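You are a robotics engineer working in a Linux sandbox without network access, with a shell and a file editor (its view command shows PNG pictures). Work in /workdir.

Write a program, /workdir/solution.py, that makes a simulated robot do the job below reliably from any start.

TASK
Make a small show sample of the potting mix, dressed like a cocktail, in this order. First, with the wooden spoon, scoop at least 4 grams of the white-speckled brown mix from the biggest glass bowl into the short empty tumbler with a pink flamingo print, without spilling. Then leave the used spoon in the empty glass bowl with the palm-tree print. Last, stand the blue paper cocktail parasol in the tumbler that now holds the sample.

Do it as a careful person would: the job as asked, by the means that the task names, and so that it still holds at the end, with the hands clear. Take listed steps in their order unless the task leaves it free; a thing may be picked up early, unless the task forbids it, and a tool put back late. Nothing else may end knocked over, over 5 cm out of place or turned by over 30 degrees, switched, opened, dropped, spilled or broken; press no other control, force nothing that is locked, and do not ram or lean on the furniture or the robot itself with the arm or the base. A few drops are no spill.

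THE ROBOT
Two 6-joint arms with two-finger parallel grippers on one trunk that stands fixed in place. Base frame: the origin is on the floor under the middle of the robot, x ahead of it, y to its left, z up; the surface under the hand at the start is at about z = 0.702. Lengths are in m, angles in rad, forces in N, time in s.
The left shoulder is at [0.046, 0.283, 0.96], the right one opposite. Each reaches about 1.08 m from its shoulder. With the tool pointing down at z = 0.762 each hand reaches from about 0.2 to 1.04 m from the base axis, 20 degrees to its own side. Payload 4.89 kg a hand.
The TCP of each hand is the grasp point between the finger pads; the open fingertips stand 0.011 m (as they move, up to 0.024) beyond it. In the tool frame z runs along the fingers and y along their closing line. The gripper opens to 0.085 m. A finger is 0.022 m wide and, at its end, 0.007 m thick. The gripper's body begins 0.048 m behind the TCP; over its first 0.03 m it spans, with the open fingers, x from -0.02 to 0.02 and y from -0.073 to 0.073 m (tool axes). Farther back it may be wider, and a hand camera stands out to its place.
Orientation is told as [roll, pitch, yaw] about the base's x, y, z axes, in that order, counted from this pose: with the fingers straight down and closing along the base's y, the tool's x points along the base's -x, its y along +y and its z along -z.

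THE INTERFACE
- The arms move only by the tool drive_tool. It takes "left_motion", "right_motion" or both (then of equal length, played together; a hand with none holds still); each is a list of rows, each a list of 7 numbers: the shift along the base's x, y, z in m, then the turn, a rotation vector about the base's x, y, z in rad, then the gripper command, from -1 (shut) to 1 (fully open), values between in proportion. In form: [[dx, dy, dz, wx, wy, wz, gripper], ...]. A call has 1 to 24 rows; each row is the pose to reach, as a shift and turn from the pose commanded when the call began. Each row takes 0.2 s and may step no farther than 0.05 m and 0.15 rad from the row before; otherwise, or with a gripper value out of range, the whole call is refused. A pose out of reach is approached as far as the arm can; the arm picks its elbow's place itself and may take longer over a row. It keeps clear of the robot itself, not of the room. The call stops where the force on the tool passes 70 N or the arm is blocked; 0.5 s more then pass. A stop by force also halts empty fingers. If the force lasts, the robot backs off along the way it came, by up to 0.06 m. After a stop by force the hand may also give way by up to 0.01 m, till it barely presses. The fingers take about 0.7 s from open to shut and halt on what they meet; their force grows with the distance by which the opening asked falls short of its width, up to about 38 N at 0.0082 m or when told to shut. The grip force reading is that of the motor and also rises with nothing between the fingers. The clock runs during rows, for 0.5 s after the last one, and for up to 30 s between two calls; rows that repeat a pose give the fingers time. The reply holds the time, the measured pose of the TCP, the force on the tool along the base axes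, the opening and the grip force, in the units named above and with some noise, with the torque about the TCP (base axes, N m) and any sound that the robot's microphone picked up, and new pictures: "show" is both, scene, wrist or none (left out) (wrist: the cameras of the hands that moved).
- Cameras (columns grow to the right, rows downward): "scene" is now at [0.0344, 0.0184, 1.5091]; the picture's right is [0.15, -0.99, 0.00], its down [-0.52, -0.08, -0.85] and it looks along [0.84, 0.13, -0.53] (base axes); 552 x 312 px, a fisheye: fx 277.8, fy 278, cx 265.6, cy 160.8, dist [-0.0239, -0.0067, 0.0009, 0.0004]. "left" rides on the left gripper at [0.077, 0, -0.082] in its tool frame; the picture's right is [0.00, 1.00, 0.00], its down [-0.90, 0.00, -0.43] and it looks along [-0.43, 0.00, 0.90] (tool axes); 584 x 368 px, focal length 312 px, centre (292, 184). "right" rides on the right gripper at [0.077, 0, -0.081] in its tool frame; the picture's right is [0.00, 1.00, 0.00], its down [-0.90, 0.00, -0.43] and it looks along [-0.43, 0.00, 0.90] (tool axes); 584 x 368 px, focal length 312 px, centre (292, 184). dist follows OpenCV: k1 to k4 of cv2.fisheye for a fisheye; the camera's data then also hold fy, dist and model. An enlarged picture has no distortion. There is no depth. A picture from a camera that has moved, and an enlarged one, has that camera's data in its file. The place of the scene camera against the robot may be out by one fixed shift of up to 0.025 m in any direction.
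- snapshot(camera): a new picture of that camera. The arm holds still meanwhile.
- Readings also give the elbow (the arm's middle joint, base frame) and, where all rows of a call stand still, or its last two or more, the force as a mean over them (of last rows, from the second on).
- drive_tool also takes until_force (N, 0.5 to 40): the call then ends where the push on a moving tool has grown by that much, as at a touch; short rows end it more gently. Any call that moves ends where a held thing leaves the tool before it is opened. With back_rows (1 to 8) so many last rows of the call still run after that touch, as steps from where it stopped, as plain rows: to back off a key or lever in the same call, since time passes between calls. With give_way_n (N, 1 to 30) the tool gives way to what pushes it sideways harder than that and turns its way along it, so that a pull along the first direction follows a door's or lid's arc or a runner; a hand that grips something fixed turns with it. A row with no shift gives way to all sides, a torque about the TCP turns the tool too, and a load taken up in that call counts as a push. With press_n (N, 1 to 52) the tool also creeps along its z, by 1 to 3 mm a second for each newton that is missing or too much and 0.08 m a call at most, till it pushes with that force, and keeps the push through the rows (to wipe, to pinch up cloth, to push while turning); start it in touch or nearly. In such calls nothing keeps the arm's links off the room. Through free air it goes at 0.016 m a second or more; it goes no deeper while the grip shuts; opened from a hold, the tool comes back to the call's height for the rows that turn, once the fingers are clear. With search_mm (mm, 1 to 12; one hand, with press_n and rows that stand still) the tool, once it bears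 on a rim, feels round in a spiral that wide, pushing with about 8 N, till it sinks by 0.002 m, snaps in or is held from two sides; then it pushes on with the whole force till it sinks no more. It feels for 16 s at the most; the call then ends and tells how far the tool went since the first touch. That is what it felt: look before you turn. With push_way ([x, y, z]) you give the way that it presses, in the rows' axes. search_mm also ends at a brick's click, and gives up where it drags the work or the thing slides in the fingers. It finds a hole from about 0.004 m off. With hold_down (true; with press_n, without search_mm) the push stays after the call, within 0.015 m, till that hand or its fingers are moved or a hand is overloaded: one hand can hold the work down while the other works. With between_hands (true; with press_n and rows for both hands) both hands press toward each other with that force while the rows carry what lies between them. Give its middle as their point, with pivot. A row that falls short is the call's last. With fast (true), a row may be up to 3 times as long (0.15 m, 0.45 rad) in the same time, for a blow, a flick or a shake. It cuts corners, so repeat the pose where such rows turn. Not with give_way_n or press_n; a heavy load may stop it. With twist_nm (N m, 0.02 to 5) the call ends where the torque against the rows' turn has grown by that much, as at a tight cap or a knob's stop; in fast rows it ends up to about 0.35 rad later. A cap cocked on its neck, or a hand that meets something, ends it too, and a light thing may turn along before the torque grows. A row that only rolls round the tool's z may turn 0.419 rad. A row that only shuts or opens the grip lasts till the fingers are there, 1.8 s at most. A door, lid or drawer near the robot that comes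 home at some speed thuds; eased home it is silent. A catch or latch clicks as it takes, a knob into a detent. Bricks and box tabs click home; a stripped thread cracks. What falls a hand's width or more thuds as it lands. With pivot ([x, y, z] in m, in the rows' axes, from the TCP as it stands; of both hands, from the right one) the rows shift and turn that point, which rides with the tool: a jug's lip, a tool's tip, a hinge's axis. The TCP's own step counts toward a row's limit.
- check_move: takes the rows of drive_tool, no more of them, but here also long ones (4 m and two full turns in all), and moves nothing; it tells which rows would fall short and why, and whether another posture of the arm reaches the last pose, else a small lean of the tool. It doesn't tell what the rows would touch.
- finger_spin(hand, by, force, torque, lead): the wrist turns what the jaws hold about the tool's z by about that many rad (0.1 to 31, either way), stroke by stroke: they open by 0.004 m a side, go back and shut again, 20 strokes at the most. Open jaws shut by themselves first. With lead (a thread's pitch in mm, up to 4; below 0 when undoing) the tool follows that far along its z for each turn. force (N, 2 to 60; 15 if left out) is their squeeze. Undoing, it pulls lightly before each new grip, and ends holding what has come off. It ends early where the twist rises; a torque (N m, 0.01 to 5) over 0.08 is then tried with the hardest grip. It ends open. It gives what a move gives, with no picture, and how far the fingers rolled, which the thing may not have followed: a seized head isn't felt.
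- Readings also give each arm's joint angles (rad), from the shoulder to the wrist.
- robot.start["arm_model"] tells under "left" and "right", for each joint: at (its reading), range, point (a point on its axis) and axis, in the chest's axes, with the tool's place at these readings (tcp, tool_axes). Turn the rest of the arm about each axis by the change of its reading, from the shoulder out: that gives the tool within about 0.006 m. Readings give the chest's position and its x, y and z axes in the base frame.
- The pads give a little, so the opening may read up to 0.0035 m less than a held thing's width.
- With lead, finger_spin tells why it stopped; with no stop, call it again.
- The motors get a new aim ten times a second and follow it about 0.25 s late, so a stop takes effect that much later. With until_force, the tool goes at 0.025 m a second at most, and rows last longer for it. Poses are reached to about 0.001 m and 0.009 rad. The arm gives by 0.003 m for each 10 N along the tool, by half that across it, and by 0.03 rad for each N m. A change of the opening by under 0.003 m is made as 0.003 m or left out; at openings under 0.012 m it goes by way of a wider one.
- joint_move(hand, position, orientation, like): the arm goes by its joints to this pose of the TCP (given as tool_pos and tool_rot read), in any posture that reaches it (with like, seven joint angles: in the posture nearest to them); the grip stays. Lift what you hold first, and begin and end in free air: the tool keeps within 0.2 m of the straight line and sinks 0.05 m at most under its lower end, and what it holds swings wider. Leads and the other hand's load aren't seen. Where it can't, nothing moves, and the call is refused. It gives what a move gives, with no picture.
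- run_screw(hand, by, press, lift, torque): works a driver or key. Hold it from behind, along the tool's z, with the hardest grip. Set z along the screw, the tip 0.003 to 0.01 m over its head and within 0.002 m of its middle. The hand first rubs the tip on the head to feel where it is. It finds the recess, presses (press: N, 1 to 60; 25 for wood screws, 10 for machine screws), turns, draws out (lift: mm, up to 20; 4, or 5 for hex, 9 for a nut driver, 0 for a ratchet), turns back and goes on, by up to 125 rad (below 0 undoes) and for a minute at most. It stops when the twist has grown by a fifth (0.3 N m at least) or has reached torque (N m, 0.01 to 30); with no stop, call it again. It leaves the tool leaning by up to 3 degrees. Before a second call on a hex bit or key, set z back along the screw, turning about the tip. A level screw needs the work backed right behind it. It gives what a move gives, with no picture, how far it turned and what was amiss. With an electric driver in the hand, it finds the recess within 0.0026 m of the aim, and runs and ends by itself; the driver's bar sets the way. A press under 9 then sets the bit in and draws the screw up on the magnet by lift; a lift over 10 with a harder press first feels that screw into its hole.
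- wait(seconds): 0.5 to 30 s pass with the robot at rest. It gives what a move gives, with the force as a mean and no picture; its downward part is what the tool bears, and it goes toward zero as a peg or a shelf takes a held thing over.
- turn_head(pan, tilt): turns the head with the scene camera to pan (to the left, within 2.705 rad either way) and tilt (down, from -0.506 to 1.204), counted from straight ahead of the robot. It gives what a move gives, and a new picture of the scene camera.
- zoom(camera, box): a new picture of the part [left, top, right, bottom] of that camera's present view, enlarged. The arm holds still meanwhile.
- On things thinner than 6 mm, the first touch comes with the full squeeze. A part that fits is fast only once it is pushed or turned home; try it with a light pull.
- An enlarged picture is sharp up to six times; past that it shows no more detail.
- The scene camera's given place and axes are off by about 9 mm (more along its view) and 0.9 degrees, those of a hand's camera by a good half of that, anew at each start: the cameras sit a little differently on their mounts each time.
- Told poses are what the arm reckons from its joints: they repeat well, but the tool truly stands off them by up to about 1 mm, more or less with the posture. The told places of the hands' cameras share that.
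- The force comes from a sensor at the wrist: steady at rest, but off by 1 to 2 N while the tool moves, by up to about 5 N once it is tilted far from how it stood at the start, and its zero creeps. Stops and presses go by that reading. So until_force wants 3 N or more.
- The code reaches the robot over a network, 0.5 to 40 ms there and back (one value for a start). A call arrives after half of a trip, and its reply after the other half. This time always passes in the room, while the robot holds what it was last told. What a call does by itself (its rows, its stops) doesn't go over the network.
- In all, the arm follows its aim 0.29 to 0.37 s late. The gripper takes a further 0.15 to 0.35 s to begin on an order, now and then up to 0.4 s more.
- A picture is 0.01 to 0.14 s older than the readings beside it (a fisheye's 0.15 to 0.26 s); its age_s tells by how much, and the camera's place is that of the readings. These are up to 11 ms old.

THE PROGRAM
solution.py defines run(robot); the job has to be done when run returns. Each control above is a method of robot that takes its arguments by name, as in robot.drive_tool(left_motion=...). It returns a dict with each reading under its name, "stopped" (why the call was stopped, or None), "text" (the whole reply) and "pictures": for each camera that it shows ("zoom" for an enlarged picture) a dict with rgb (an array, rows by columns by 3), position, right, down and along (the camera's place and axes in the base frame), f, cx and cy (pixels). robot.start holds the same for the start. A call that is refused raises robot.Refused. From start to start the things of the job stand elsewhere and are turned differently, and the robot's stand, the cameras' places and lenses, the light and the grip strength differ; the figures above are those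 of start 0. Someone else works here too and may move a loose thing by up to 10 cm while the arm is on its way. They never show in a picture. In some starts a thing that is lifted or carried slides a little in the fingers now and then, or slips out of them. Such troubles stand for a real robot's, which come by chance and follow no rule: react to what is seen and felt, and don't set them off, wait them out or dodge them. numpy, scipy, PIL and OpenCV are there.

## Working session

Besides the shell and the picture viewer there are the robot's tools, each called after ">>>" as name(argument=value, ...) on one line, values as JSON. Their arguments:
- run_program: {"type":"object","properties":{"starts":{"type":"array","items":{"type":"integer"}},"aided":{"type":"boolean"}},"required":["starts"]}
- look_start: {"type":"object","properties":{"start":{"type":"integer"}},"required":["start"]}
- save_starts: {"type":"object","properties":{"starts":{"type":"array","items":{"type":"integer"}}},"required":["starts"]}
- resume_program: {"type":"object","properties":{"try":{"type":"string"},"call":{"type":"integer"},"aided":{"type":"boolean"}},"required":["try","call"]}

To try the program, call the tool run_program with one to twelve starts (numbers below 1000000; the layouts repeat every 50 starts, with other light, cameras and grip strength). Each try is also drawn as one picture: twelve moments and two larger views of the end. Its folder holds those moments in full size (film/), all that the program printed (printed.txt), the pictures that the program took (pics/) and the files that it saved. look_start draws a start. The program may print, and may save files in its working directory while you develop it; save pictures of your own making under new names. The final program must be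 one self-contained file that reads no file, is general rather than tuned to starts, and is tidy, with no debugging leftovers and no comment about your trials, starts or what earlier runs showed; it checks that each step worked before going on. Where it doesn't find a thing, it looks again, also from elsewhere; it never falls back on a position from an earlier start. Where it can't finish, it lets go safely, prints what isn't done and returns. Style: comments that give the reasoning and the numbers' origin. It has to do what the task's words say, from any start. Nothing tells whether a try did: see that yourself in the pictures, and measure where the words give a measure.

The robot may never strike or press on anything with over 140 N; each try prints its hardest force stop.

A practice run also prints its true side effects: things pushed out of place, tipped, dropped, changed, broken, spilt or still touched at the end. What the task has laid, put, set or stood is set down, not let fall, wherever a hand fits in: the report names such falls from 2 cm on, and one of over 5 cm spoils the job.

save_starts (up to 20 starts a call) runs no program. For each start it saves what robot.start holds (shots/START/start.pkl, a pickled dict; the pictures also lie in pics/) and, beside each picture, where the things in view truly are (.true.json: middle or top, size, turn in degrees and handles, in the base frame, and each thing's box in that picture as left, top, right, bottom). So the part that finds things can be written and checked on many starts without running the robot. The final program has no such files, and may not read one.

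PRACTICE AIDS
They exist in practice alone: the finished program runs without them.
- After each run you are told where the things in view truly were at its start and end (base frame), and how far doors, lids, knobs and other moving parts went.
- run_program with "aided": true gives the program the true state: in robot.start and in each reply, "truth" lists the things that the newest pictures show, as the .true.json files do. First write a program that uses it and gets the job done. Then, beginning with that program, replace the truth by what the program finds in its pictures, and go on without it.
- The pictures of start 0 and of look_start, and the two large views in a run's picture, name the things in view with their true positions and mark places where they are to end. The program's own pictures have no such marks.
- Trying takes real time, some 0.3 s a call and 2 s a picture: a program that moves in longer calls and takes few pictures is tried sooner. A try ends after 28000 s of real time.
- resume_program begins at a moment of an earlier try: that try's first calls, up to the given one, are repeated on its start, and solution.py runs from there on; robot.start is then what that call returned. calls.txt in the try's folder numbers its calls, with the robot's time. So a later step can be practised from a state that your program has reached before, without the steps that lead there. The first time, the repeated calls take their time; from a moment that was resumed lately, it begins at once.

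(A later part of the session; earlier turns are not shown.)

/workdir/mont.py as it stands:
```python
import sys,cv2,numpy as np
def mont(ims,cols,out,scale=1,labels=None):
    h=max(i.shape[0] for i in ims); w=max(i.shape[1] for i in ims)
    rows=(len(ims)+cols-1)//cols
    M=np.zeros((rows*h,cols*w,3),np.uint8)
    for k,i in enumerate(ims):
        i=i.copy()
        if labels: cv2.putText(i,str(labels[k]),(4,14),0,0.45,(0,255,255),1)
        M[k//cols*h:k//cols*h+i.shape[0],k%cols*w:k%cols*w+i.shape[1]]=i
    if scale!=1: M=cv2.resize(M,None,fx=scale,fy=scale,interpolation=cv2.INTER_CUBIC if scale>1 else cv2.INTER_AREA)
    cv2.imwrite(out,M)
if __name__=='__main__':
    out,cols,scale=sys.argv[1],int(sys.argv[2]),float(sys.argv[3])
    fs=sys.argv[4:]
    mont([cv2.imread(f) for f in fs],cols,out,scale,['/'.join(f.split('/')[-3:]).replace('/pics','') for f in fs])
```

```bash
cd /workdir; cat > base.py <<'E'
import numpy as np, cv2, pickle
from scipy.spatial.transform import Rotation as Rot, Slerp
from scipy.interpolate import PchipInterpolator
R0=np.diag([-1.,1.,-1.])
D=np.radians
def rpy2R(r): return Rot.from_euler('xyz',r).as_matrix()@R0
def R2rpy(R): return Rot.from_matrix(R@R0.T).as_euler('xyz')
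def unit(v): v=np.array(v,float); return v/np.linalg.norm(v)
def Rz(a): return Rot.from_euler('z',a).as_matrix()
def Ry(a): return Rot.from_euler('y',a).as_matrix()
def Rx(a): return Rot.from_euler('x',a).as_matrix()
CAM_P=np.array([0.077,0,-0.082]); CAM_A=np.array([-0.432,0,0.902])
def gcmd(w): return float(np.clip(w/0.085*2-1,-1,1))
class Bot:
    def __init__(s,robot):
        s.r=robot; s.last=robot.start
        s.g={h:(1. if s.last[h+'_opening']>0.08 else -1. if s.last[h+'_finger_force']>10 else gcmd(s.last[h+'_opening'])) for h in ('left','right')}
        s.cmd={h:s.pose(h) for h in ('left','right')}
    def pose(s,h): return np.array(s.last[h+'_tool_pos']),rpy2R(s.last[h+'_tool_rot'])
    def play(s,h,poses,g=None,verbose=False,**kw):
        if g is not None: s.g[h]=g
        for i in range(0,len(poses),24):
            p0,Ra=s.cmd[h]
            rows=[[*map(float,p-p0),*map(float,Rot.from_matrix(R@Ra.T).as_rotvec()),s.g[h]] for p,R in poses[i:i+24]]
            s.last=s.r.drive_tool(**{h+'_motion':rows},**kw)
            s.cmd[h]=poses[i:i+24][-1]
            if s.last['stopped'] or 'out of reach' in s.last['text']:
                print('STOP',s.last['stopped'],[l for l in s.last['text'].split('\n') if 'reach' in l]); s.cmd[h]=s.pose(h); break
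        if verbose: s.rep(h)
        return s.last
    def rep(s,h,tag=''):
        L=s.last; print(tag,'t',L['time_s'],L[h+'_tool_pos'],L[h+'_tool_rot'],'F',L[h+'_contact_force'],'T',L[h+'_ft_torque'],'o',L[h+'_opening'],L[h+'_finger_force'],'err',np.round(s.pose(h)[0]-s.cmd[h][0],4))
    def go(s,h,p,R=None,g=None,step=0.045,rstep=0.14,ease=False,hold=0,**kw):
        p=np.array(p,float); p0,Ra=s.cmd[h]
        if R is None: R=Ra
        d=p-p0; w=Rot.from_matrix(R@Ra.T).as_rotvec()
        n=max(1,int(np.ceil((1.57 if ease else 1)*max(np.linalg.norm(d)/step,np.linalg.norm(w)/rstep))))
        u=np.arange(1,n+1)/n
        if ease: u=(1-np.cos(np.pi*u))/2
        u=np.r_[u,np.ones(hold)]
        return s.play(h,[(p0+d*k,Rot.from_rotvec(w*k).as_matrix()@Ra) for k in u],g,**kw)
    def grip(s,h,g,n=4): return s.play(h,[s.cmd[h]]*n,g)
    def keep(s,name,pic):
        pickle.dump(pic,open(name+'.pkl','wb')); cv2.imwrite(name+'.png',pic['rgb'][:,:,::-1])
    def snap(s,cam,name):
        r=s.r.snapshot(camera=cam); pic=r['pictures'][cam]; s.keep(name,pic); s.truth=r.get('truth'); return pic
    def zoom(s,cam,box,name):
        r=s.r.zoom(camera=cam,box=[int(b) for b in box]); pic=r['pictures']['zoom']; s.keep(name,pic); s.truth=r.get('truth'); return pic
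    def look(s,h,target,dist,rpy):
        R=rpy2R(rpy); p=np.array(target)-R@(CAM_P+CAM_A*dist)
        return s.go(h,p,R)
def proj(pic,P):
    d=np.array(P)-pic['position']; z=d@pic['along']; x=d@pic['right']/z; y=d@pic['down']/z
    if pic.get('model')=='fisheye':
        r=np.hypot(x,y)+1e-9; t=np.arctan(r); k=pic['dist']; s=t*(1+k[0]*t**2+k[1]*t**4+k[2]*t**6+k[3]*t**8)/r; x,y=x*s,y*s
    return np.stack([pic['cx']+pic['f']*x,pic['cy']+pic.get('fy',pic['f'])*y],-1)
def truth(tr,name):
    return [t for t in tr if t['name']==name]
E
cat > ex2.py <<'E'
L=0.19; A=D(30); PAD=0.0185
def tool(tip,h,th,roll=0):
    S=Rz(h)@Ry(th)@Rx(roll); R=S@Ry(-A)@R0
    return np.array(tip)-S[:,0]*L-R[:,2]*PAD+S[:,2]*0.0,R
def run(robot):
    b=Bot(robot)
    r=robot.turn_head(pan=0,tilt=0.75); head=r['pictures']['scene']; tr=r['truth']
    sp=truth(tr,'wooden spoon')[0]; h=D(sp['yaw']); u=np.array([np.cos(h),np.sin(h),0])
    tip=np.array([*sp['centre'][:2],0.708])+u*0.1495
    p,R=tool(tip,h,0)
    b.go('right',p+[0,0,0.2],R,g=gcmd(0.035)); b.rep('right'); b.snap('right','above')
    b.go('right',p+[0,0,0.025]); b.rep('right')
    b.go('right',p+[0,0,-0.01],until_force=4,step=0.004); b.rep('right','touch'); print(p)
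    b.go('right',b.pose('right')[0]+[0,0,0.002]); b.rep('right','back')
    b.grip('right',-1); b.rep('right','gripped'); b.snap('right','gripped')
    b.go('right',b.cmd['right'][0]+[0,0,0.22]); b.rep('right','lift'); b.snap('right','lifted'); print(truth(b.truth,'wooden spoon'))
    b.go('right',*tool([0.7,-0.05,0.95],D(15),0)); b.rep('right','turned'); b.snap('right','turned'); print(truth(b.truth,'wooden spoon'))
    # side view
    R=rpy2R([0,-0.8,-1.3]); b.go('left',np.array([0.6,-0.075,0.95])-R@(CAM_P+CAM_A*0.33),R); b.rep('left')
    b.snap('left','side'); print(truth(b.truth,'wooden spoon'))
    b.zoom('left',[232,144,352,224],'side_z');b.zoom('left',[332,144,452,224],'side_z2');b.zoom('left',[132,144,252,224],'side_z3')
E
cat base.py ex2.py > solution.py
```

```text
(no output)
```

>>> run_program(starts=[0], aided=true)

```text
start 0: the program ran to its end; ended at 16 s after 17 calls; force stops 0; side effects: blend bowl was pushed out of place; picture: runs/004_start0/film.png
truly, at the start (base frame, m): wooden spoon middle [0.545, -0.165, 0.71], turned 88.0 degrees; big palm-print bowl middle [0.9, -0.105, 0.758], turned -90.0 degrees; flamingo tumbler middle [0.387, -0.022, 0.745], turned 75.0 degrees; medium palm-print bowl middle [0.675, -0.175, 0.742], turned -85.0 degrees; paper cocktail parasol middle [0.921, 0.12, 0.83], turned -85.0 degrees; small nursery pot middle [0.595, -0.42, 0.744], turned -90.0 degrees; potted climbing plant middle [0.79, -0.37, 0.815], turned -90.0 degrees; small flamingo bowl middle [0.71, 0.195, 0.738], turned -35.0 degrees; plain glass tumbler middle [0.615, 0.325, 0.745], turned -20.0 degrees; palm-print tumbler middle [0.74, 0.335, 0.745], turned 0.0 degrees; flour scoop middle [0.565, 0.13, 0.723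], turned -86.0 degrees; flamingo stirrer middle [0.938, 0.129, 0.808], turned -89.0 degrees; spotted paper straw middle [0.942, 0.115, 0.825], turned -88.0 degrees; small palm-print bowl middle [0.725, 0.025, 0.738], turned -70.0 degrees; potted tradescantia middle [0.909, 0.259, 0.863], turned -90.0 degrees; kitchen scale middle [0.635, -0.625, 0.711], turned -90.0 degrees
truly, at the end (base frame, m): wooden spoon middle [0.545, -0.165, 0.71], turned 88.0 degrees; big palm-print bowl middle [0.9, -0.105, 0.758], turned -90.0 degrees; flamingo tumbler middle [0.387, -0.022, 0.745], turned 75.0 degrees; medium palm-print bowl middle [0.678, -0.247, 0.742], turned -142.0 degrees; paper cocktail parasol middle [0.921, 0.12, 0.83], turned -85.0 degrees; flour scoop middle [0.565, 0.13, 0.723], turned -86.0 degrees; small palm-print bowl middle [0.725, 0.025, 0.738], turned -70.0 degrees; small flamingo bowl middle [0.71, 0.195, 0.738], turned -35.0 degrees; plain glass tumbler middle [0.615, 0.325, 0.745], turned -20.0 degrees; left table drawer middle [0.455, 0.007, 0.597], slid to 0.0 (shut 0.0, open 0.3); small nursery pot middle [0.595, -0.42, 0.744], turned -90.0 degrees; potted climbing plant middle [0.787, -0.367, 0.815], turned -86.0 degrees; palm-print tumbler middle [0.74, 0.335, 0.745], turned 0.0 degrees
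truly, parts that move: left table drawer slides from 0 (shut) to 300 (open) mm: 0 at the start, 0 to 0 on the way, 0 at the end
 t 4.2 [0.543, -0.2144, 0.9239] [-0.002, -0.524, 1.537] F [-1.8, -0.1, -0.8] T [0.12, -0.23, -0.14] o 0.0353 0.2 err [-0.0003  0.0003 -0.0001]
 t 5.6 [0.5431, -0.2141, 0.7498] [-0.007, -0.524, 1.54] F [-1.9, 0.2, 4.1] T [0.05, -0.37, -0.11] o 0.0353 0.1 err [-0.0002  0.0006  0.0008]
STOP stopped in row 2 (right hand): the force on the tool changed by as much as was asked; the commanded pose now lies on the row's line, as far along as the tool got []
touch t 6.4 [0.5426, -0.215, 0.7498] [-0.005, -0.524, 1.537] F [-2.0, -0.1, 1.0] T [0.08, -0.25, -0.15] o 0.0353 0.1 err [0. 0. 0.]
[ 0.54326375 -0.21471969  0.72402147]
back t 7.2 [0.5431, -0.2151, 0.7514] [-0.001, -0.524, 1.536] F [-0.9, -0.3, -0.1] T [0.09, -0.22, -0.13] o 0.0353 0.3 err [ 0.0005 -0.0001 -0.0004]
gripped t 9.2 [0.5431, -0.2142, 0.7516] [-0.001, -0.524, 1.536] F [-1.4, -0.3, -1.0] T [0.13, -0.18, -0.11] o 0.0 29.3 err [ 0.0005  0.0008 -0.0002]
lift t 10.9 [0.5427, -0.2146, 0.9716] [-0.003, -0.522, 1.536] F [-1.2, -0.4, -0.9] T [0.14, -0.16, -0.11] o 0.0 27.8 err [ 0.0001  0.0004 -0.0002]
[{'name': 'wooden spoon', 'centre': [0.545, -0.165, 0.71], 'size': [0.299, 0.048, 0.016], 'yaw': 88.0, 'tilt': 0, 'foot_top_z': [0.702, 0.718], 'handles': [[0.542, -0.224, 0.708]]}]
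turned t 13.5 [0.5083, -0.1009, 0.9658] [0.004, -0.522, 0.26] F [-1.1, -1.0, -1.1] T [0.15, -0.23, 0.04] o 0.0 28.5 err [ 0.0008  0.0007 -0.0002]
[{'name': 'wooden spoon', 'centre': [0.545, -0.165, 0.71], 'size': [0.299, 0.048, 0.016], 'yaw': 88.0, 'tilt': 0, 'foot_top_z': [0.702, 0.718], 'handles': [[0.542, -0.224, 0.708]]}]
 t 16.4 [0.5462, 0.118, 1.054] [0.005, -0.798, -1.3] F [0.8, 1.3, 3.5] T [0.19, 0.16, -0.14] o 0.0851 0.1 err [-0.0002 -0.0001  0.0008]
[{'name': 'wooden spoon', 'centre': [0.545, -0.165, 0.71], 'size': [0.299, 0.048, 0.016], 'yaw': 88.0, 'tilt': 0, 'foot_top_z': [0.702, 0.718], 'handles': [[0.542, -0.224, 0.708]]}]
```

```bash
cd /workdir/runs/004_start0; python3 ../../mont.py ../../view/a.png 3 0.8 above.png gripped.png lifted.png film/0[2-7]*.png; cat calls.txt | cut -c1-150
```

```text
1 1.2 s turn_head
2 4.2 s drive_tool
3 4.2 s snapshot
4 5.6 s drive_tool
5 6.4 s drive_tool
6 7.2 s drive_tool
7 9.2 s drive_tool
8 9.3 s snapshot
9 10.9 s drive_tool
10 10.9 s snapshot
11 13.5 s drive_tool
12 13.6 s snapshot
13 16.4 s drive_tool
14 16.4 s snapshot
15 16.4 s zoom
16 16.4 s zoom
17 16.5 s zoom
```

View /workdir/view/a.png

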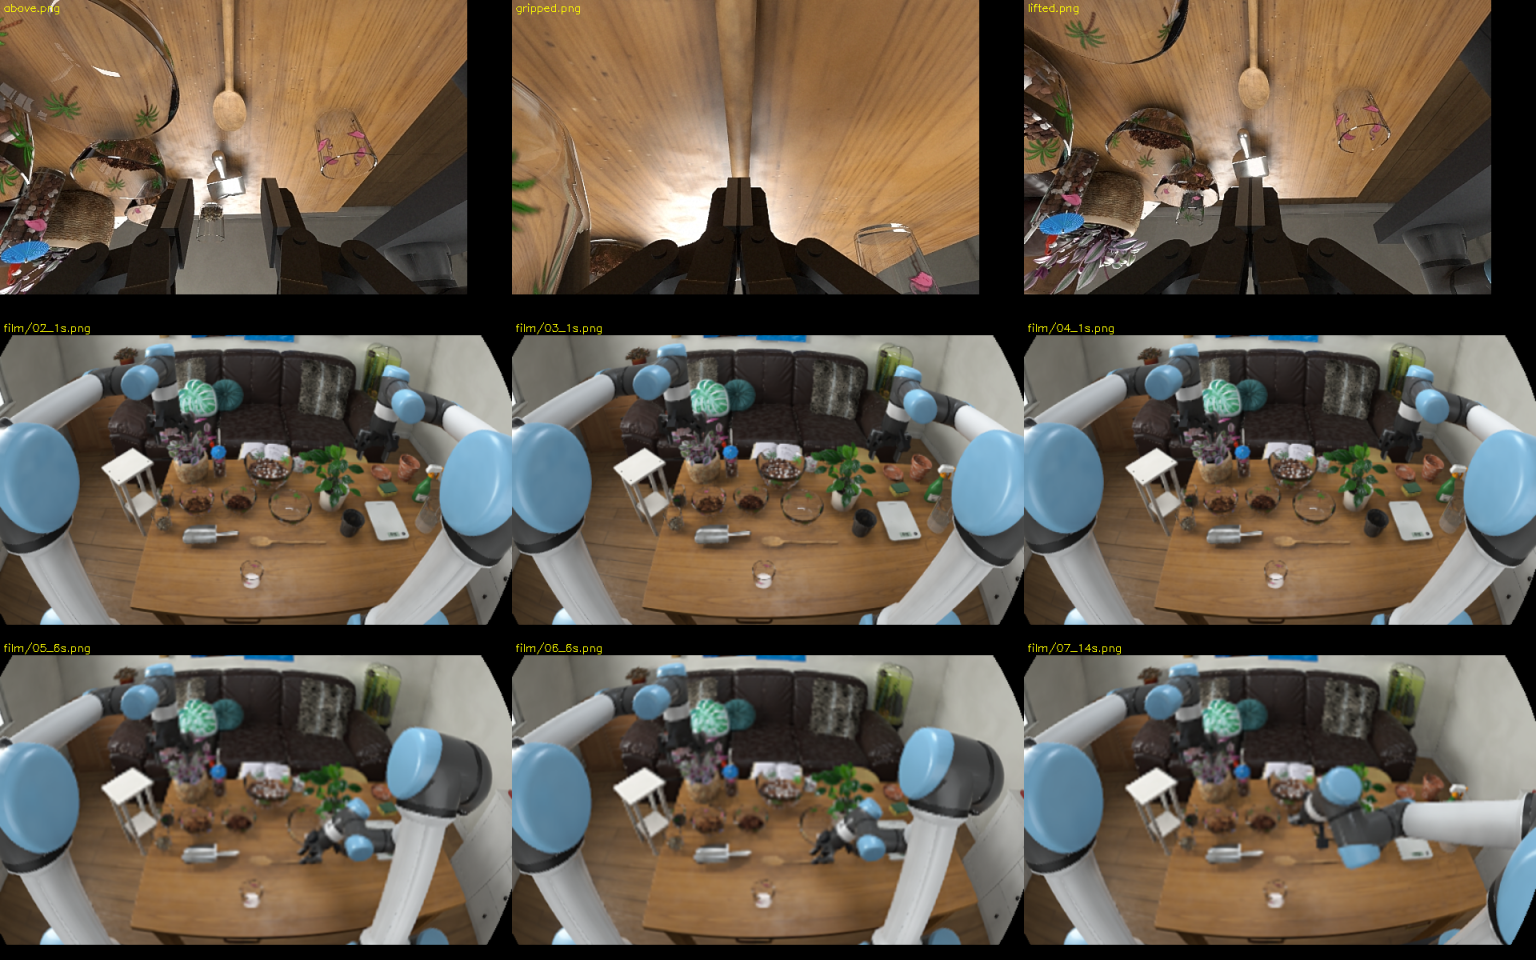

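```bash
cd /workdir; cat > t.py <<'E'
from base import *
from mont import mont
ims=[]
for n in ['above','gripped','lifted']:
    p=pickle.load(open(f'runs/004_start0/{n}.pkl','rb')); im=p['rgb'][:,:,::-1].copy()
    a=np.linspace(0,6.283,200)
    for c,col in [((0.675,-0.175),(0,255,0)),((0.678,-0.247),(255,0,0))]:
        P=np.c_[c[0]+0.085*np.cos(a),c[1]+0.085*np.sin(a),a*0+0.783]
        P=P[(P-p['position'])@p['along']>0.02]
        for q in proj(p,P): cv2.circle(im,tuple(int(x) for x in q),1,col,-1)
    ims.append(im)
mont(ims,3,'view/a.png')
E
python3 t.py
```

```text
(no output)
```

View /workdir/view/a.png

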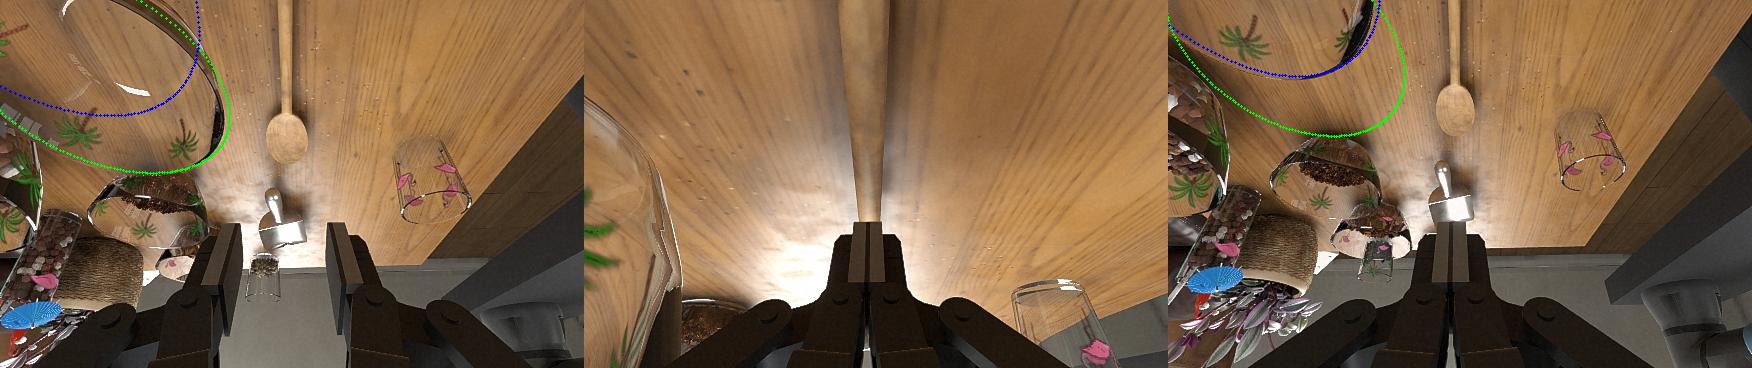

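```bash
cd /workdir/runs/004_start0; python3 ../../mont.py ../../view/a.png 2 1.2 side.png side_z3.png side_z.png side_z2.png
```

```text
(no output)
```

View /workdir/view/a.png

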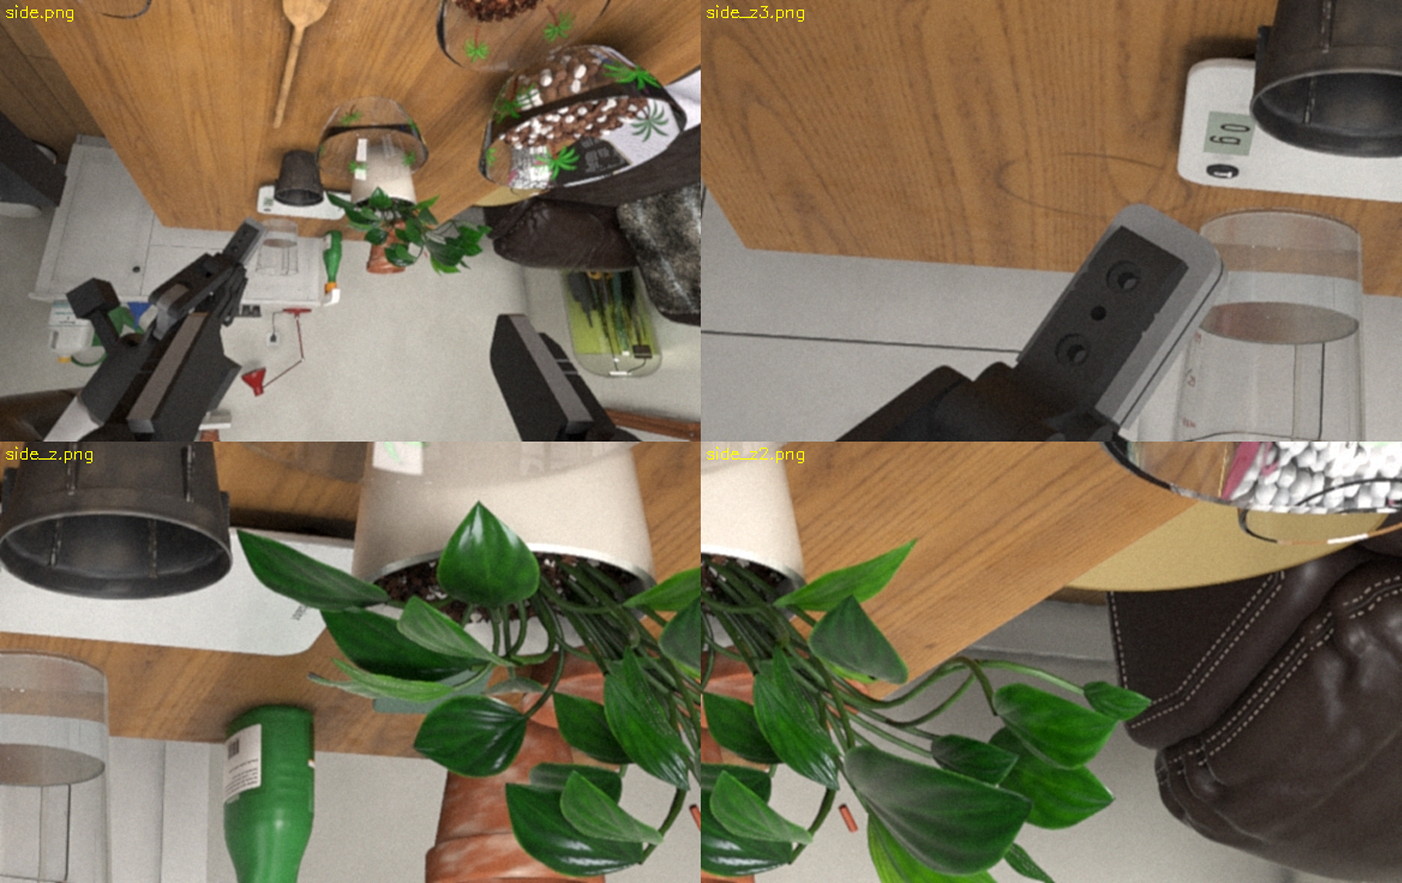

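```bash
cd /workdir; sed -i "s/R=rpy2R(\[0,-0.8,-1.3\]); b.go('left',np.array(\[0.6,-0.075,0.95\])-R@(CAM_P+CAM_A\*0.33),R)/R=rpy2R([0,-1.0,-1.31]); b.go('left',np.array([0.55,-0.09,1.0])-R@(CAM_P+CAM_A*0.35),R)/; s/\[0.7,-0.05,0.95\]/[0.7,-0.05,1.0]/" ex2.py; cat base.py ex2.py > solution.py
```

```text
(no output)
```

>>> run_program(starts=[3], aided=true)

```text
start 3: the program ran to its end; ended at 19 s after 17 calls; force stops 0; side effects: wooden spoon is still touched; picture: runs/005_start3/film.png
truly, at the start (base frame, m): wooden spoon middle [0.421, -0.089, 0.71], turned 93.0 degrees; big palm-print bowl middle [0.85, -0.106, 0.758], turned -90.0 degrees; flamingo tumbler middle [0.283, -0.039, 0.745], turned -2.0 degrees; medium palm-print bowl middle [0.625, -0.175, 0.742], turned -85.0 degrees; paper cocktail parasol middle [0.871, 0.119, 0.83], turned -85.0 degrees; small flamingo bowl middle [0.66, 0.195, 0.738], turned -35.0 degrees; palm-print tumbler middle [0.69, 0.335, 0.745], turned 0.0 degrees; plain glass tumbler middle [0.565, 0.325, 0.745], turned -20.0 degrees; flamingo stirrer middle [0.888, 0.129, 0.808], turned -89.0 degrees; potted tradescantia middle [0.859, 0.259, 0.863], turned -90.0 degrees; spotted paper straw middle [0.892, 0.115, 0.825], turned -88.0 degrees; flour scoop middle [0.515, 0.13, 0.723], turned -86.0 degrees; small palm-print bowl middle [0.675, 0.025, 0.738], turned -70.0 degrees; tall flamingo glass middle [0.879, 0.12, 0.782], turned -90.0 degrees; small nursery pot middle [0.545, -0.42, 0.744], turned -90.0 degrees; potted climbing plant middle [0.74, -0.37, 0.815], turned -90.0 degrees
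truly, at the end (base frame, m): wooden spoon middle [0.556, -0.089, 0.996], turned 15.0 degrees; big palm-print bowl middle [0.85, -0.106, 0.758], turned -90.0 degrees; flamingo tumbler middle [0.283, -0.039, 0.745], turned -2.0 degrees; medium palm-print bowl middle [0.625, -0.175, 0.742], turned -85.0 degrees; paper cocktail parasol middle [0.871, 0.119, 0.83], turned -85.0 degrees; flour scoop middle [0.515, 0.13, 0.723], turned -86.0 degrees; small palm-print bowl middle [0.675, 0.025, 0.738], turned -70.0 degrees; small flamingo bowl middle [0.66, 0.195, 0.738], turned -35.0 degrees; plain glass tumbler middle [0.565, 0.325, 0.745], turned -20.0 degrees; potted climbing plant middle [0.74, -0.37, 0.815], turned -90.0 degrees; small nursery pot middle [0.545, -0.42, 0.744], turned -90.0 degrees; palm-print tumbler middle [0.69, 0.335, 0.745], turned 0.0 degrees; left table drawer middle [0.405, 0.007, 0.597], slid to 0.0 (shut 0.0, open 0.3)
truly, parts that move: left table drawer slides from 0 (shut) to 300 (open) mm: 0 at the start, 0 to 0 on the way, 0 at the end
 t 4.6 [0.4233, -0.1383, 0.9245] [-0.005, -0.522, 1.625] F [1.4, -1.1, 0.2] T [0.15, 0.24, 0.07] o 0.0355 0.0 err [-0.0003  0.0004  0.0005]
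 t 6.1 [0.4232, -0.1384, 0.7495] [0.002, -0.522, 1.623] F [1.8, -1.6, 0.6] T [0.19, 0.26, 0.13] o 0.0355 0.0 err [-0.0004  0.0003  0.0005]
STOP stopped in row 8 (right hand): the force on the tool changed by as much as was asked; the commanded pose now lies on the row's line, as far along as the tool got []
touch t 8.2 [0.4237, -0.1386, 0.7281] [0.0, -0.522, 1.623] F [1.3, -1.1, 0.6] T [0.16, 0.21, 0.11] o 0.0355 0.1 err [0. 0. 0.]
[ 0.42360371 -0.13868182  0.72402147]
back t 9.1 [0.4235, -0.1384, 0.7297] [0.0, -0.522, 1.623] F [1.5, -1.3, -0.7] T [0.25, 0.25, 0.1] o 0.0355 0.1 err [-0.0002  0.0002 -0.0004]
gripped t 11.2 [0.4235, -0.1384, 0.7298] [0.0, -0.522, 1.623] F [1.6, -1.2, 0.1] T [0.21, 0.25, 0.1] o 0.0118 38.9 err [-0.0002  0.0002 -0.0003]
lift t 12.9 [0.4231, -0.1391, 0.9494] [0.0, -0.52, 1.623] F [0.8, -0.8, -0.6] T [0.11, 0.16, 0.05] o 0.0118 39.0 err [-0.0006 -0.0005 -0.0007]
[{'name': 'wooden spoon', 'centre': [0.421, -0.089, 0.929], 'size': [0.299, 0.048, 0.016], 'yaw': 93.0, 'tilt': 2, 'foot_top_z': [0.92, 0.938], 'handles': [[0.424, -0.149, 0.928]]}]
turned t 15.7 [0.5072, -0.1013, 1.0156] [-0.002, -0.529, 0.269] F [-0.2, -0.9, -0.2] T [0.1, 0.05, 0.02] o 0.0118 38.9 err [-0.0003  0.0003 -0.0004]
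[{'name': 'wooden spoon', 'centre': [0.556, -0.088, 0.996], 'size': [0.299, 0.048, 0.016], 'yaw': 16.0, 'tilt': 3, 'foot_top_z': [0.986, 1.006], 'handles': [[0.498, -0.104, 0.995]]}]
 t 18.8 [0.4898, 0.139, 1.0643] [0.009, -1.005, -1.318] F [0.7, -0.1, -1.6] T [-0.17, -0.06, 0.0] o 0.0851 0.0 err [0.0008 0.0003 0.0005]
[{'name': 'wooden spoon', 'centre': [0.556, -0.089, 0.996], 'size': [0.299, 0.048, 0.016], 'yaw': 15.0, 'tilt': 3, 'foot_top_z': [0.987, 1.006], 'handles': [[0.498, -0.104, 0.995]]}]
```

```bash
cd /workdir/runs/005_start3; python3 ../../mont.py ../../view/a.png 3 1 gripped.png lifted.png turned.png side.png side_z3.png side_z2.png
```

```text
(no output)
```

View /workdir/view/a.png

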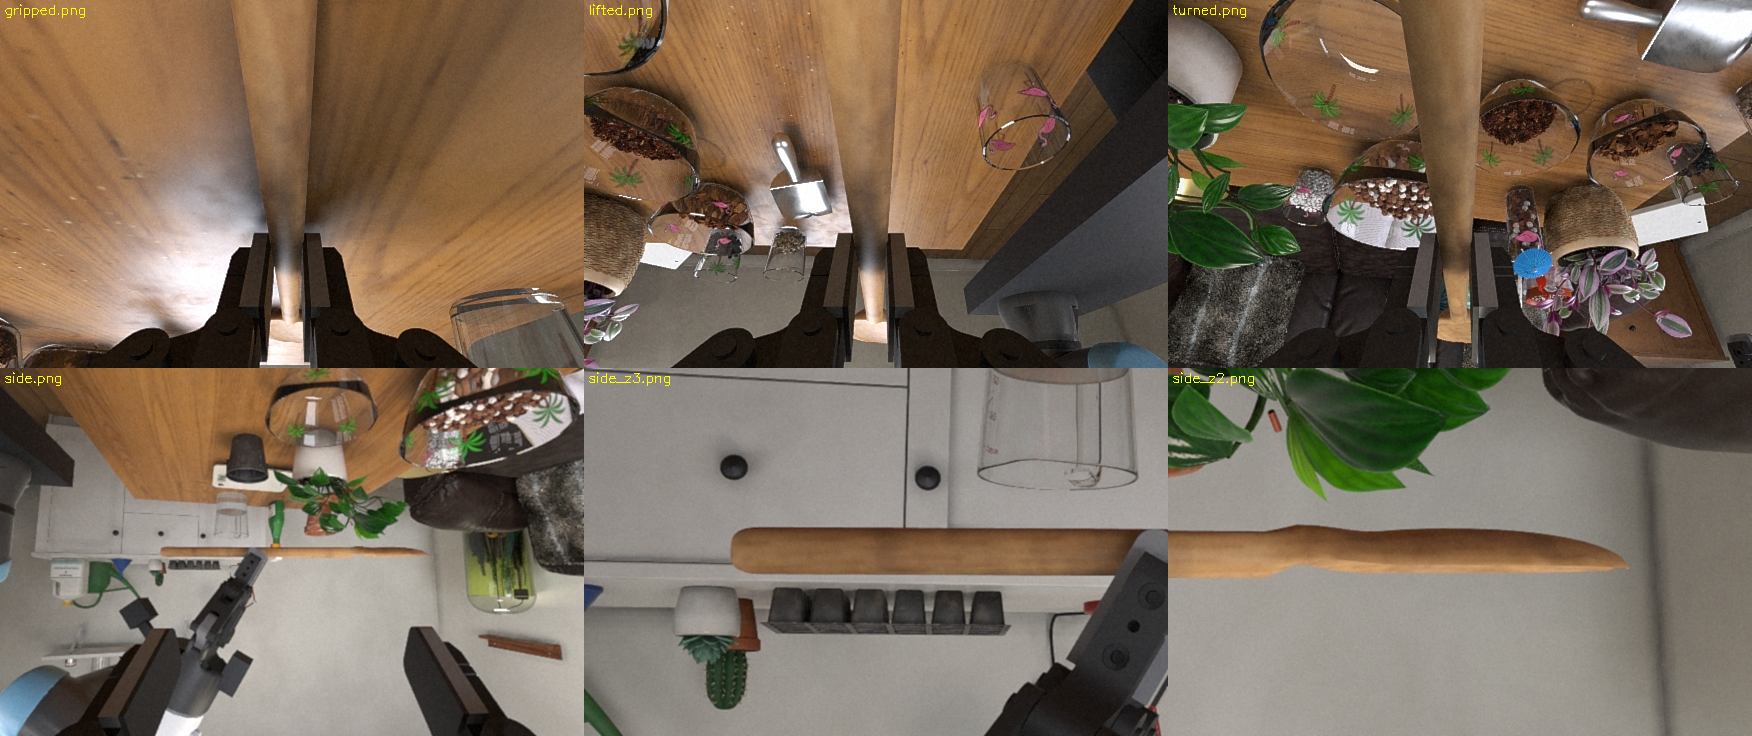

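```bash
cd /workdir; cat > ex3.py <<'E'
L=0.19; A=D(30); PAD=0.0235
def tool(tip,h,th,roll=0):
    S=Rz(h)@Ry(th)@Rx(roll); R=S@Ry(-A)@R0
    return np.array(tip)-S[:,0]*L-R[:,2]*PAD+S[:,2]*0.0,R
def run(robot):
    b=Bot(robot); b.g['right']=-1.
    B=np.array([0.85,-0.106,0]); h=D(20); u=np.array([np.cos(h),np.sin(h),0])
    R=rpy2R([0,-0.3,-1.1]); b.go('left',B+[0,0,0.79]-R@(CAM_P+CAM_A*0.40),R); b.rep('left')
    W=[(-0.04,0.84,40),(-0.04,0.775,42),(0,0.745,38),(0.035,0.742,30),(0.062,0.752,22),(0.08,0.77,17),(0.085,0.80,8),(0.08,0.83,0)]
    T=lambda r,z,th: tool(B+u*r+[0,0,z],h,D(th))
    b.go('right',*T(-0.04,0.9,20))
    for i,w in enumerate(W):
        b.go('right',*T(*w),step=0.005 if i else 0.04,rstep=0.03 if i else 0.1); b.rep('right',str(w))
        b.zoom('left',[172,104,412,264],'s%d'%i); print(truth(b.truth,'wooden spoon'),truth(b.truth,'big palm-print bowl'))
    b.snap('right','own')
E
cat base.py ex3.py > solution.py; cat runs/005_start3/calls.txt
```

```text
1 1.3 s turn_head
2 4.6 s drive_tool
3 4.6 s snapshot
4 6.1 s drive_tool
5 8.2 s drive_tool
6 9.1 s drive_tool
7 11.2 s drive_tool
8 11.2 s snapshot
9 12.9 s drive_tool
10 12.9 s snapshot
11 15.7 s drive_tool
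12 15.7 s snapshot
13 18.8 s drive_tool
14 18.8 s snapshot
15 18.9 s zoom
16 18.9 s zoom
17 18.9 s zoom
```

>>> resume_program(try="005_start3", call=11, aided=true)

```text
start 3: the program ran to its end; ended at 36 s after 19 calls; force stops 0; side effects: spilled 9 ml or g; wooden spoon is still touched; something was spilt; picture: runs/006_start3/film.png
truly, at the start (base frame, m): wooden spoon middle [0.421, -0.089, 0.71], turned 93.0 degrees; big palm-print bowl middle [0.85, -0.106, 0.758], turned -90.0 degrees; flamingo tumbler middle [0.283, -0.039, 0.745], turned -2.0 degrees; medium palm-print bowl middle [0.625, -0.175, 0.742], turned -85.0 degrees; paper cocktail parasol middle [0.871, 0.119, 0.83], turned -85.0 degrees; small flamingo bowl middle [0.66, 0.195, 0.738], turned -35.0 degrees; palm-print tumbler middle [0.69, 0.335, 0.745], turned 0.0 degrees; plain glass tumbler middle [0.565, 0.325, 0.745], turned -20.0 degrees; flamingo stirrer middle [0.888, 0.129, 0.808], turned -89.0 degrees; potted tradescantia middle [0.859, 0.259, 0.863], turned -90.0 degrees; spotted paper straw middle [0.892, 0.115, 0.825], turned -88.0 degrees; flour scoop middle [0.515, 0.13, 0.723], turned -86.0 degrees; small palm-print bowl middle [0.675, 0.025, 0.738], turned -70.0 degrees; tall flamingo glass middle [0.879, 0.12, 0.782], turned -90.0 degrees; small nursery pot middle [0.545, -0.42, 0.744], turned -90.0 degrees; potted climbing plant middle [0.74, -0.37, 0.815], turned -90.0 degrees
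truly, at the end (base frame, m): wooden spoon middle [0.783, -0.131, 0.83], turned 20.0 degrees; big palm-print bowl middle [0.85, -0.106, 0.758], turned -90.0 degrees; flamingo tumbler middle [0.283, -0.039, 0.745], turned -2.0 degrees; medium palm-print bowl middle [0.625, -0.175, 0.742], turned -85.0 degrees; paper cocktail parasol middle [0.871, 0.119, 0.83], turned -85.0 degrees; small palm-print bowl middle [0.675, 0.025, 0.738], turned -70.0 degrees; potted climbing plant middle [0.74, -0.37, 0.815], turned -90.0 degrees; flamingo stirrer middle [0.888, 0.129, 0.808], turned -89.0 degrees; flamingo tumbler middle [0.929, -0.26, 0.745], turned -90.0 degrees; pull-out reading board middle [0.95, -0.115, 0.662], slid to 0.15 (shut 0.0, open 0.15); tall flamingo glass middle [0.879, 0.12, 0.782], turned -90.0 degrees; potted tradescantia middle [0.859, 0.259, 0.863], turned -90.0 degrees; small flamingo bowl middle [0.66, 0.195, 0.738], turned -35.0 degrees; small nursery pot middle [0.545, -0.42, 0.744], turned -90.0 degrees; flour scoop middle [0.515, 0.13, 0.723], turned -86.0 degrees; open plant book middle [1.107, -0.108, 0.682], turned -97.0 degrees
truly, parts that move: left table drawer slides from 0 (shut) to 300 (open) mm: 0 at the start, 0 to 0 on the way, 0 at the end; pull-out reading board slides from 0 (shut) to 150 (open) mm: 150 at the start, 150 to 150 on the way, 150 at the end
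, 'foot_top_z': [0.702, 0.815]}]
(0.035, 0.742, 30) t 29.3 [0.7281, -0.1506, 0.8603] [0.0, 0.007, 0.347] F [-0.3, -0.7, 0.3] T [0.09, -0.04, 0.0] o 0.0118 39.2 err [-0.0002 -0.0003 -0.0002]
[{'name': 'wooden spoon', 'centre': [0.759, -0.139, 0.818], 'size': [0.299, 0.048, 0.016], 'yaw': 20.0, 'tilt': 30, 'foot_top_z': [0.735, 0.901], 'handles': [[0.71, -0.157, 0.847]]}] [{'name': 'big palm-print bowl', 'centre': [0.85, -0.106, 0.758], 'size': [0.227, 0.227, 0.113], 'yaw': -90.0, 'tilt': 0, 'foot_top_z': [0.702, 0.815]}]
(0.062, 0.752, 22) t 31.0 [0.7399, -0.1463, 0.8473] [-0.002, -0.14, 0.347] F [0.6, -0.8, 1.5] T [0.04, 0.08, -0.02] o 0.0118 38.5 err [ 0.0003 -0.0001  0.0009]
[{'name': 'wooden spoon', 'centre': [0.777, -0.133, 0.81], 'size': [0.299, 0.048, 0.016], 'yaw': 20.0, 'tilt': 22, 'foot_top_z': [0.746, 0.874], 'handles': [[0.724, -0.152, 0.831]]}] [{'name': 'big palm-print bowl', 'centre': [0.85, -0.106, 0.758], 'size': [0.227, 0.227, 0.113], 'yaw': -90.0, 'tilt': 0, 'foot_top_z': [0.702, 0.815]}]
(0.08, 0.77, 17) t 32.3 [0.7499, -0.1429, 0.8483] [-0.002, -0.227, 0.347] F [-0.2, -0.4, -0.2] T [0.02, 0.02, -0.03] o 0.0118 39.2 err [ 0.0004 -0.0003 -0.0001]
[{'name': 'wooden spoon', 'centre': [0.789, -0.129, 0.815], 'size': [0.299, 0.048, 0.016], 'yaw': 20.0, 'tilt': 17, 'foot_top_z': [0.763, 0.867], 'handles': [[0.735, -0.148, 0.831]]}] [{'name': 'big palm-print bowl', 'centre': [0.85, -0.106, 0.758], 'size': [0.227, 0.227, 0.113], 'yaw': -90.0, 'tilt': 0, 'foot_top_z': [0.702, 0.815]}]
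(0.085, 0.8, 8) t 34.3 [0.745, -0.1443, 0.8485] [0.003, -0.38, 0.344] F [0.2, -0.4, 0.3] T [0.03, 0.13, 0.01] o 0.0118 38.7 err [ 0.0002 -0.      0.0003]
[{'name': 'wooden spoon', 'centre': [0.789, -0.129, 0.822], 'size': [0.299, 0.048, 0.016], 'yaw': 20.0, 'tilt': 9, 'foot_top_z': [0.791, 0.852], 'handles': [[0.733, -0.149, 0.829]]}] [{'name': 'big palm-print bowl', 'centre': [0.85, -0.106, 0.758], 'size': [0.227, 0.227, 0.113], 'yaw': -90.0, 'tilt': 0, 'foot_top_z': [0.702, 0.815]}]
(0.08, 0.83, 0) t 36.0 [0.7358, -0.1474, 0.8501] [0.002, -0.522, 0.346] F [0.7, -0.4, 0.3] T [0.05, 0.2, 0.01] o 0.0118 38.3 err [ 0.0002  0.0002 -0.0003]
[{'name': 'wooden spoon', 'centre': [0.783, -0.131, 0.83], 'size': [0.299, 0.048, 0.016], 'yaw': 20.0, 'tilt': 3, 'foot_top_z': [0.821, 0.839], 'handles': [[0.727, -0.151, 0.829]]}] [{'name': 'big palm-print bowl', 'centre': [0.85, -0.106, 0.758], 'size': [0.227, 0.227, 0.113], 'yaw': -90.0, 'tilt': 0, 'foot_top_z': [0.702, 0.815]}]
```

```bash
cd /workdir/runs/006_start3; python3 ../../mont.py ../../view/a.png 3 1 s?.png own.png; grep -v "^\[" printed.txt | cut -c1-200; grep -o "'tilt': [0-9]*, 'foot_top_z': [^]]*], 'h" printed.txt
```

```text
 t 18.3 [0.7718, 0.0488, 1.0277] [-0.004, -0.302, -1.098] F [0.2, 0.1, -0.6] T [-0.03, -0.01, 0.01] o 0.0851 0.1 err [ 0.0007 -0.0002 -0.0003]
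(-0.04, 0.84, 40) t 21.2 [0.6791, -0.1682, 0.9852] [-0.005, 0.176, 0.347] F [0.1, -1.0, -0.7] T [0.16, 0.02, -0.04] o 0.0118 39.3 err [-0.0004 -0.0001 -0.0001]
(-0.04, 0.775, 42) t 24.6 [0.6847, -0.1665, 0.9252] [-0.004, 0.208, 0.347] F [0.3, -0.3, -0.3] T [0.05, 0.02, 0.01] o 0.0118 38.5 err [ 0.0004 -0.0002  0.0001]
(0, 0.745, 38) t 27.3 [0.7131, -0.1564, 0.8853] [0.0, 0.143, 0.347] F [0.2, -0.3, 0.3] T [0.09, 0.0, -0.01] o 0.0118 38.9 err [ 0.0007 -0.0003  0.0001]
(0.035, 0.742, 30) t 29.3 [0.7281, -0.1506, 0.8603] [0.0, 0.007, 0.347] F [-0.3, -0.7, 0.3] T [0.09, -0.04, 0.0] o 0.0118 39.2 err [-0.0002 -0.0003 -0.0002]
(0.062, 0.752, 22) t 31.0 [0.7399, -0.1463, 0.8473] [-0.002, -0.14, 0.347] F [0.6, -0.8, 1.5] T [0.04, 0.08, -0.02] o 0.0118 38.5 err [ 0.0003 -0.0001  0.0009]
(0.08, 0.77, 17) t 32.3 [0.7499, -0.1429, 0.8483] [-0.002, -0.227, 0.347] F [-0.2, -0.4, -0.2] T [0.02, 0.02, -0.03] o 0.0118 39.2 err [ 0.0004 -0.0003 -0.0001]
(0.085, 0.8, 8) t 34.3 [0.745, -0.1443, 0.8485] [0.003, -0.38, 0.344] F [0.2, -0.4, 0.3] T [0.03, 0.13, 0.01] o 0.0118 38.7 err [ 0.0002 -0.      0.0003]
(0.08, 0.83, 0) t 36.0 [0.7358, -0.1474, 0.8501] [0.002, -0.522, 0.346] F [0.7, -0.4, 0.3] T [0.05, 0.2, 0.01] o 0.0118 38.3 err [ 0.0002  0.0002 -0.0003]
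'tilt': 40, 'foot_top_z': [0.835, 1.041], 'h
'tilt': 42, 'foot_top_z': [0.771, 0.983], 'h
'tilt': 38, 'foot_top_z': [0.74, 0.938], 'h
'tilt': 30, 'foot_top_z': [0.735, 0.901], 'h
'tilt': 22, 'foot_top_z': [0.746, 0.874], 'h
'tilt': 17, 'foot_top_z': [0.763, 0.867], 'h
'tilt': 9, 'foot_top_z': [0.791, 0.852], 'h
'tilt': 3, 'foot_top_z': [0.821, 0.839], 'h
```

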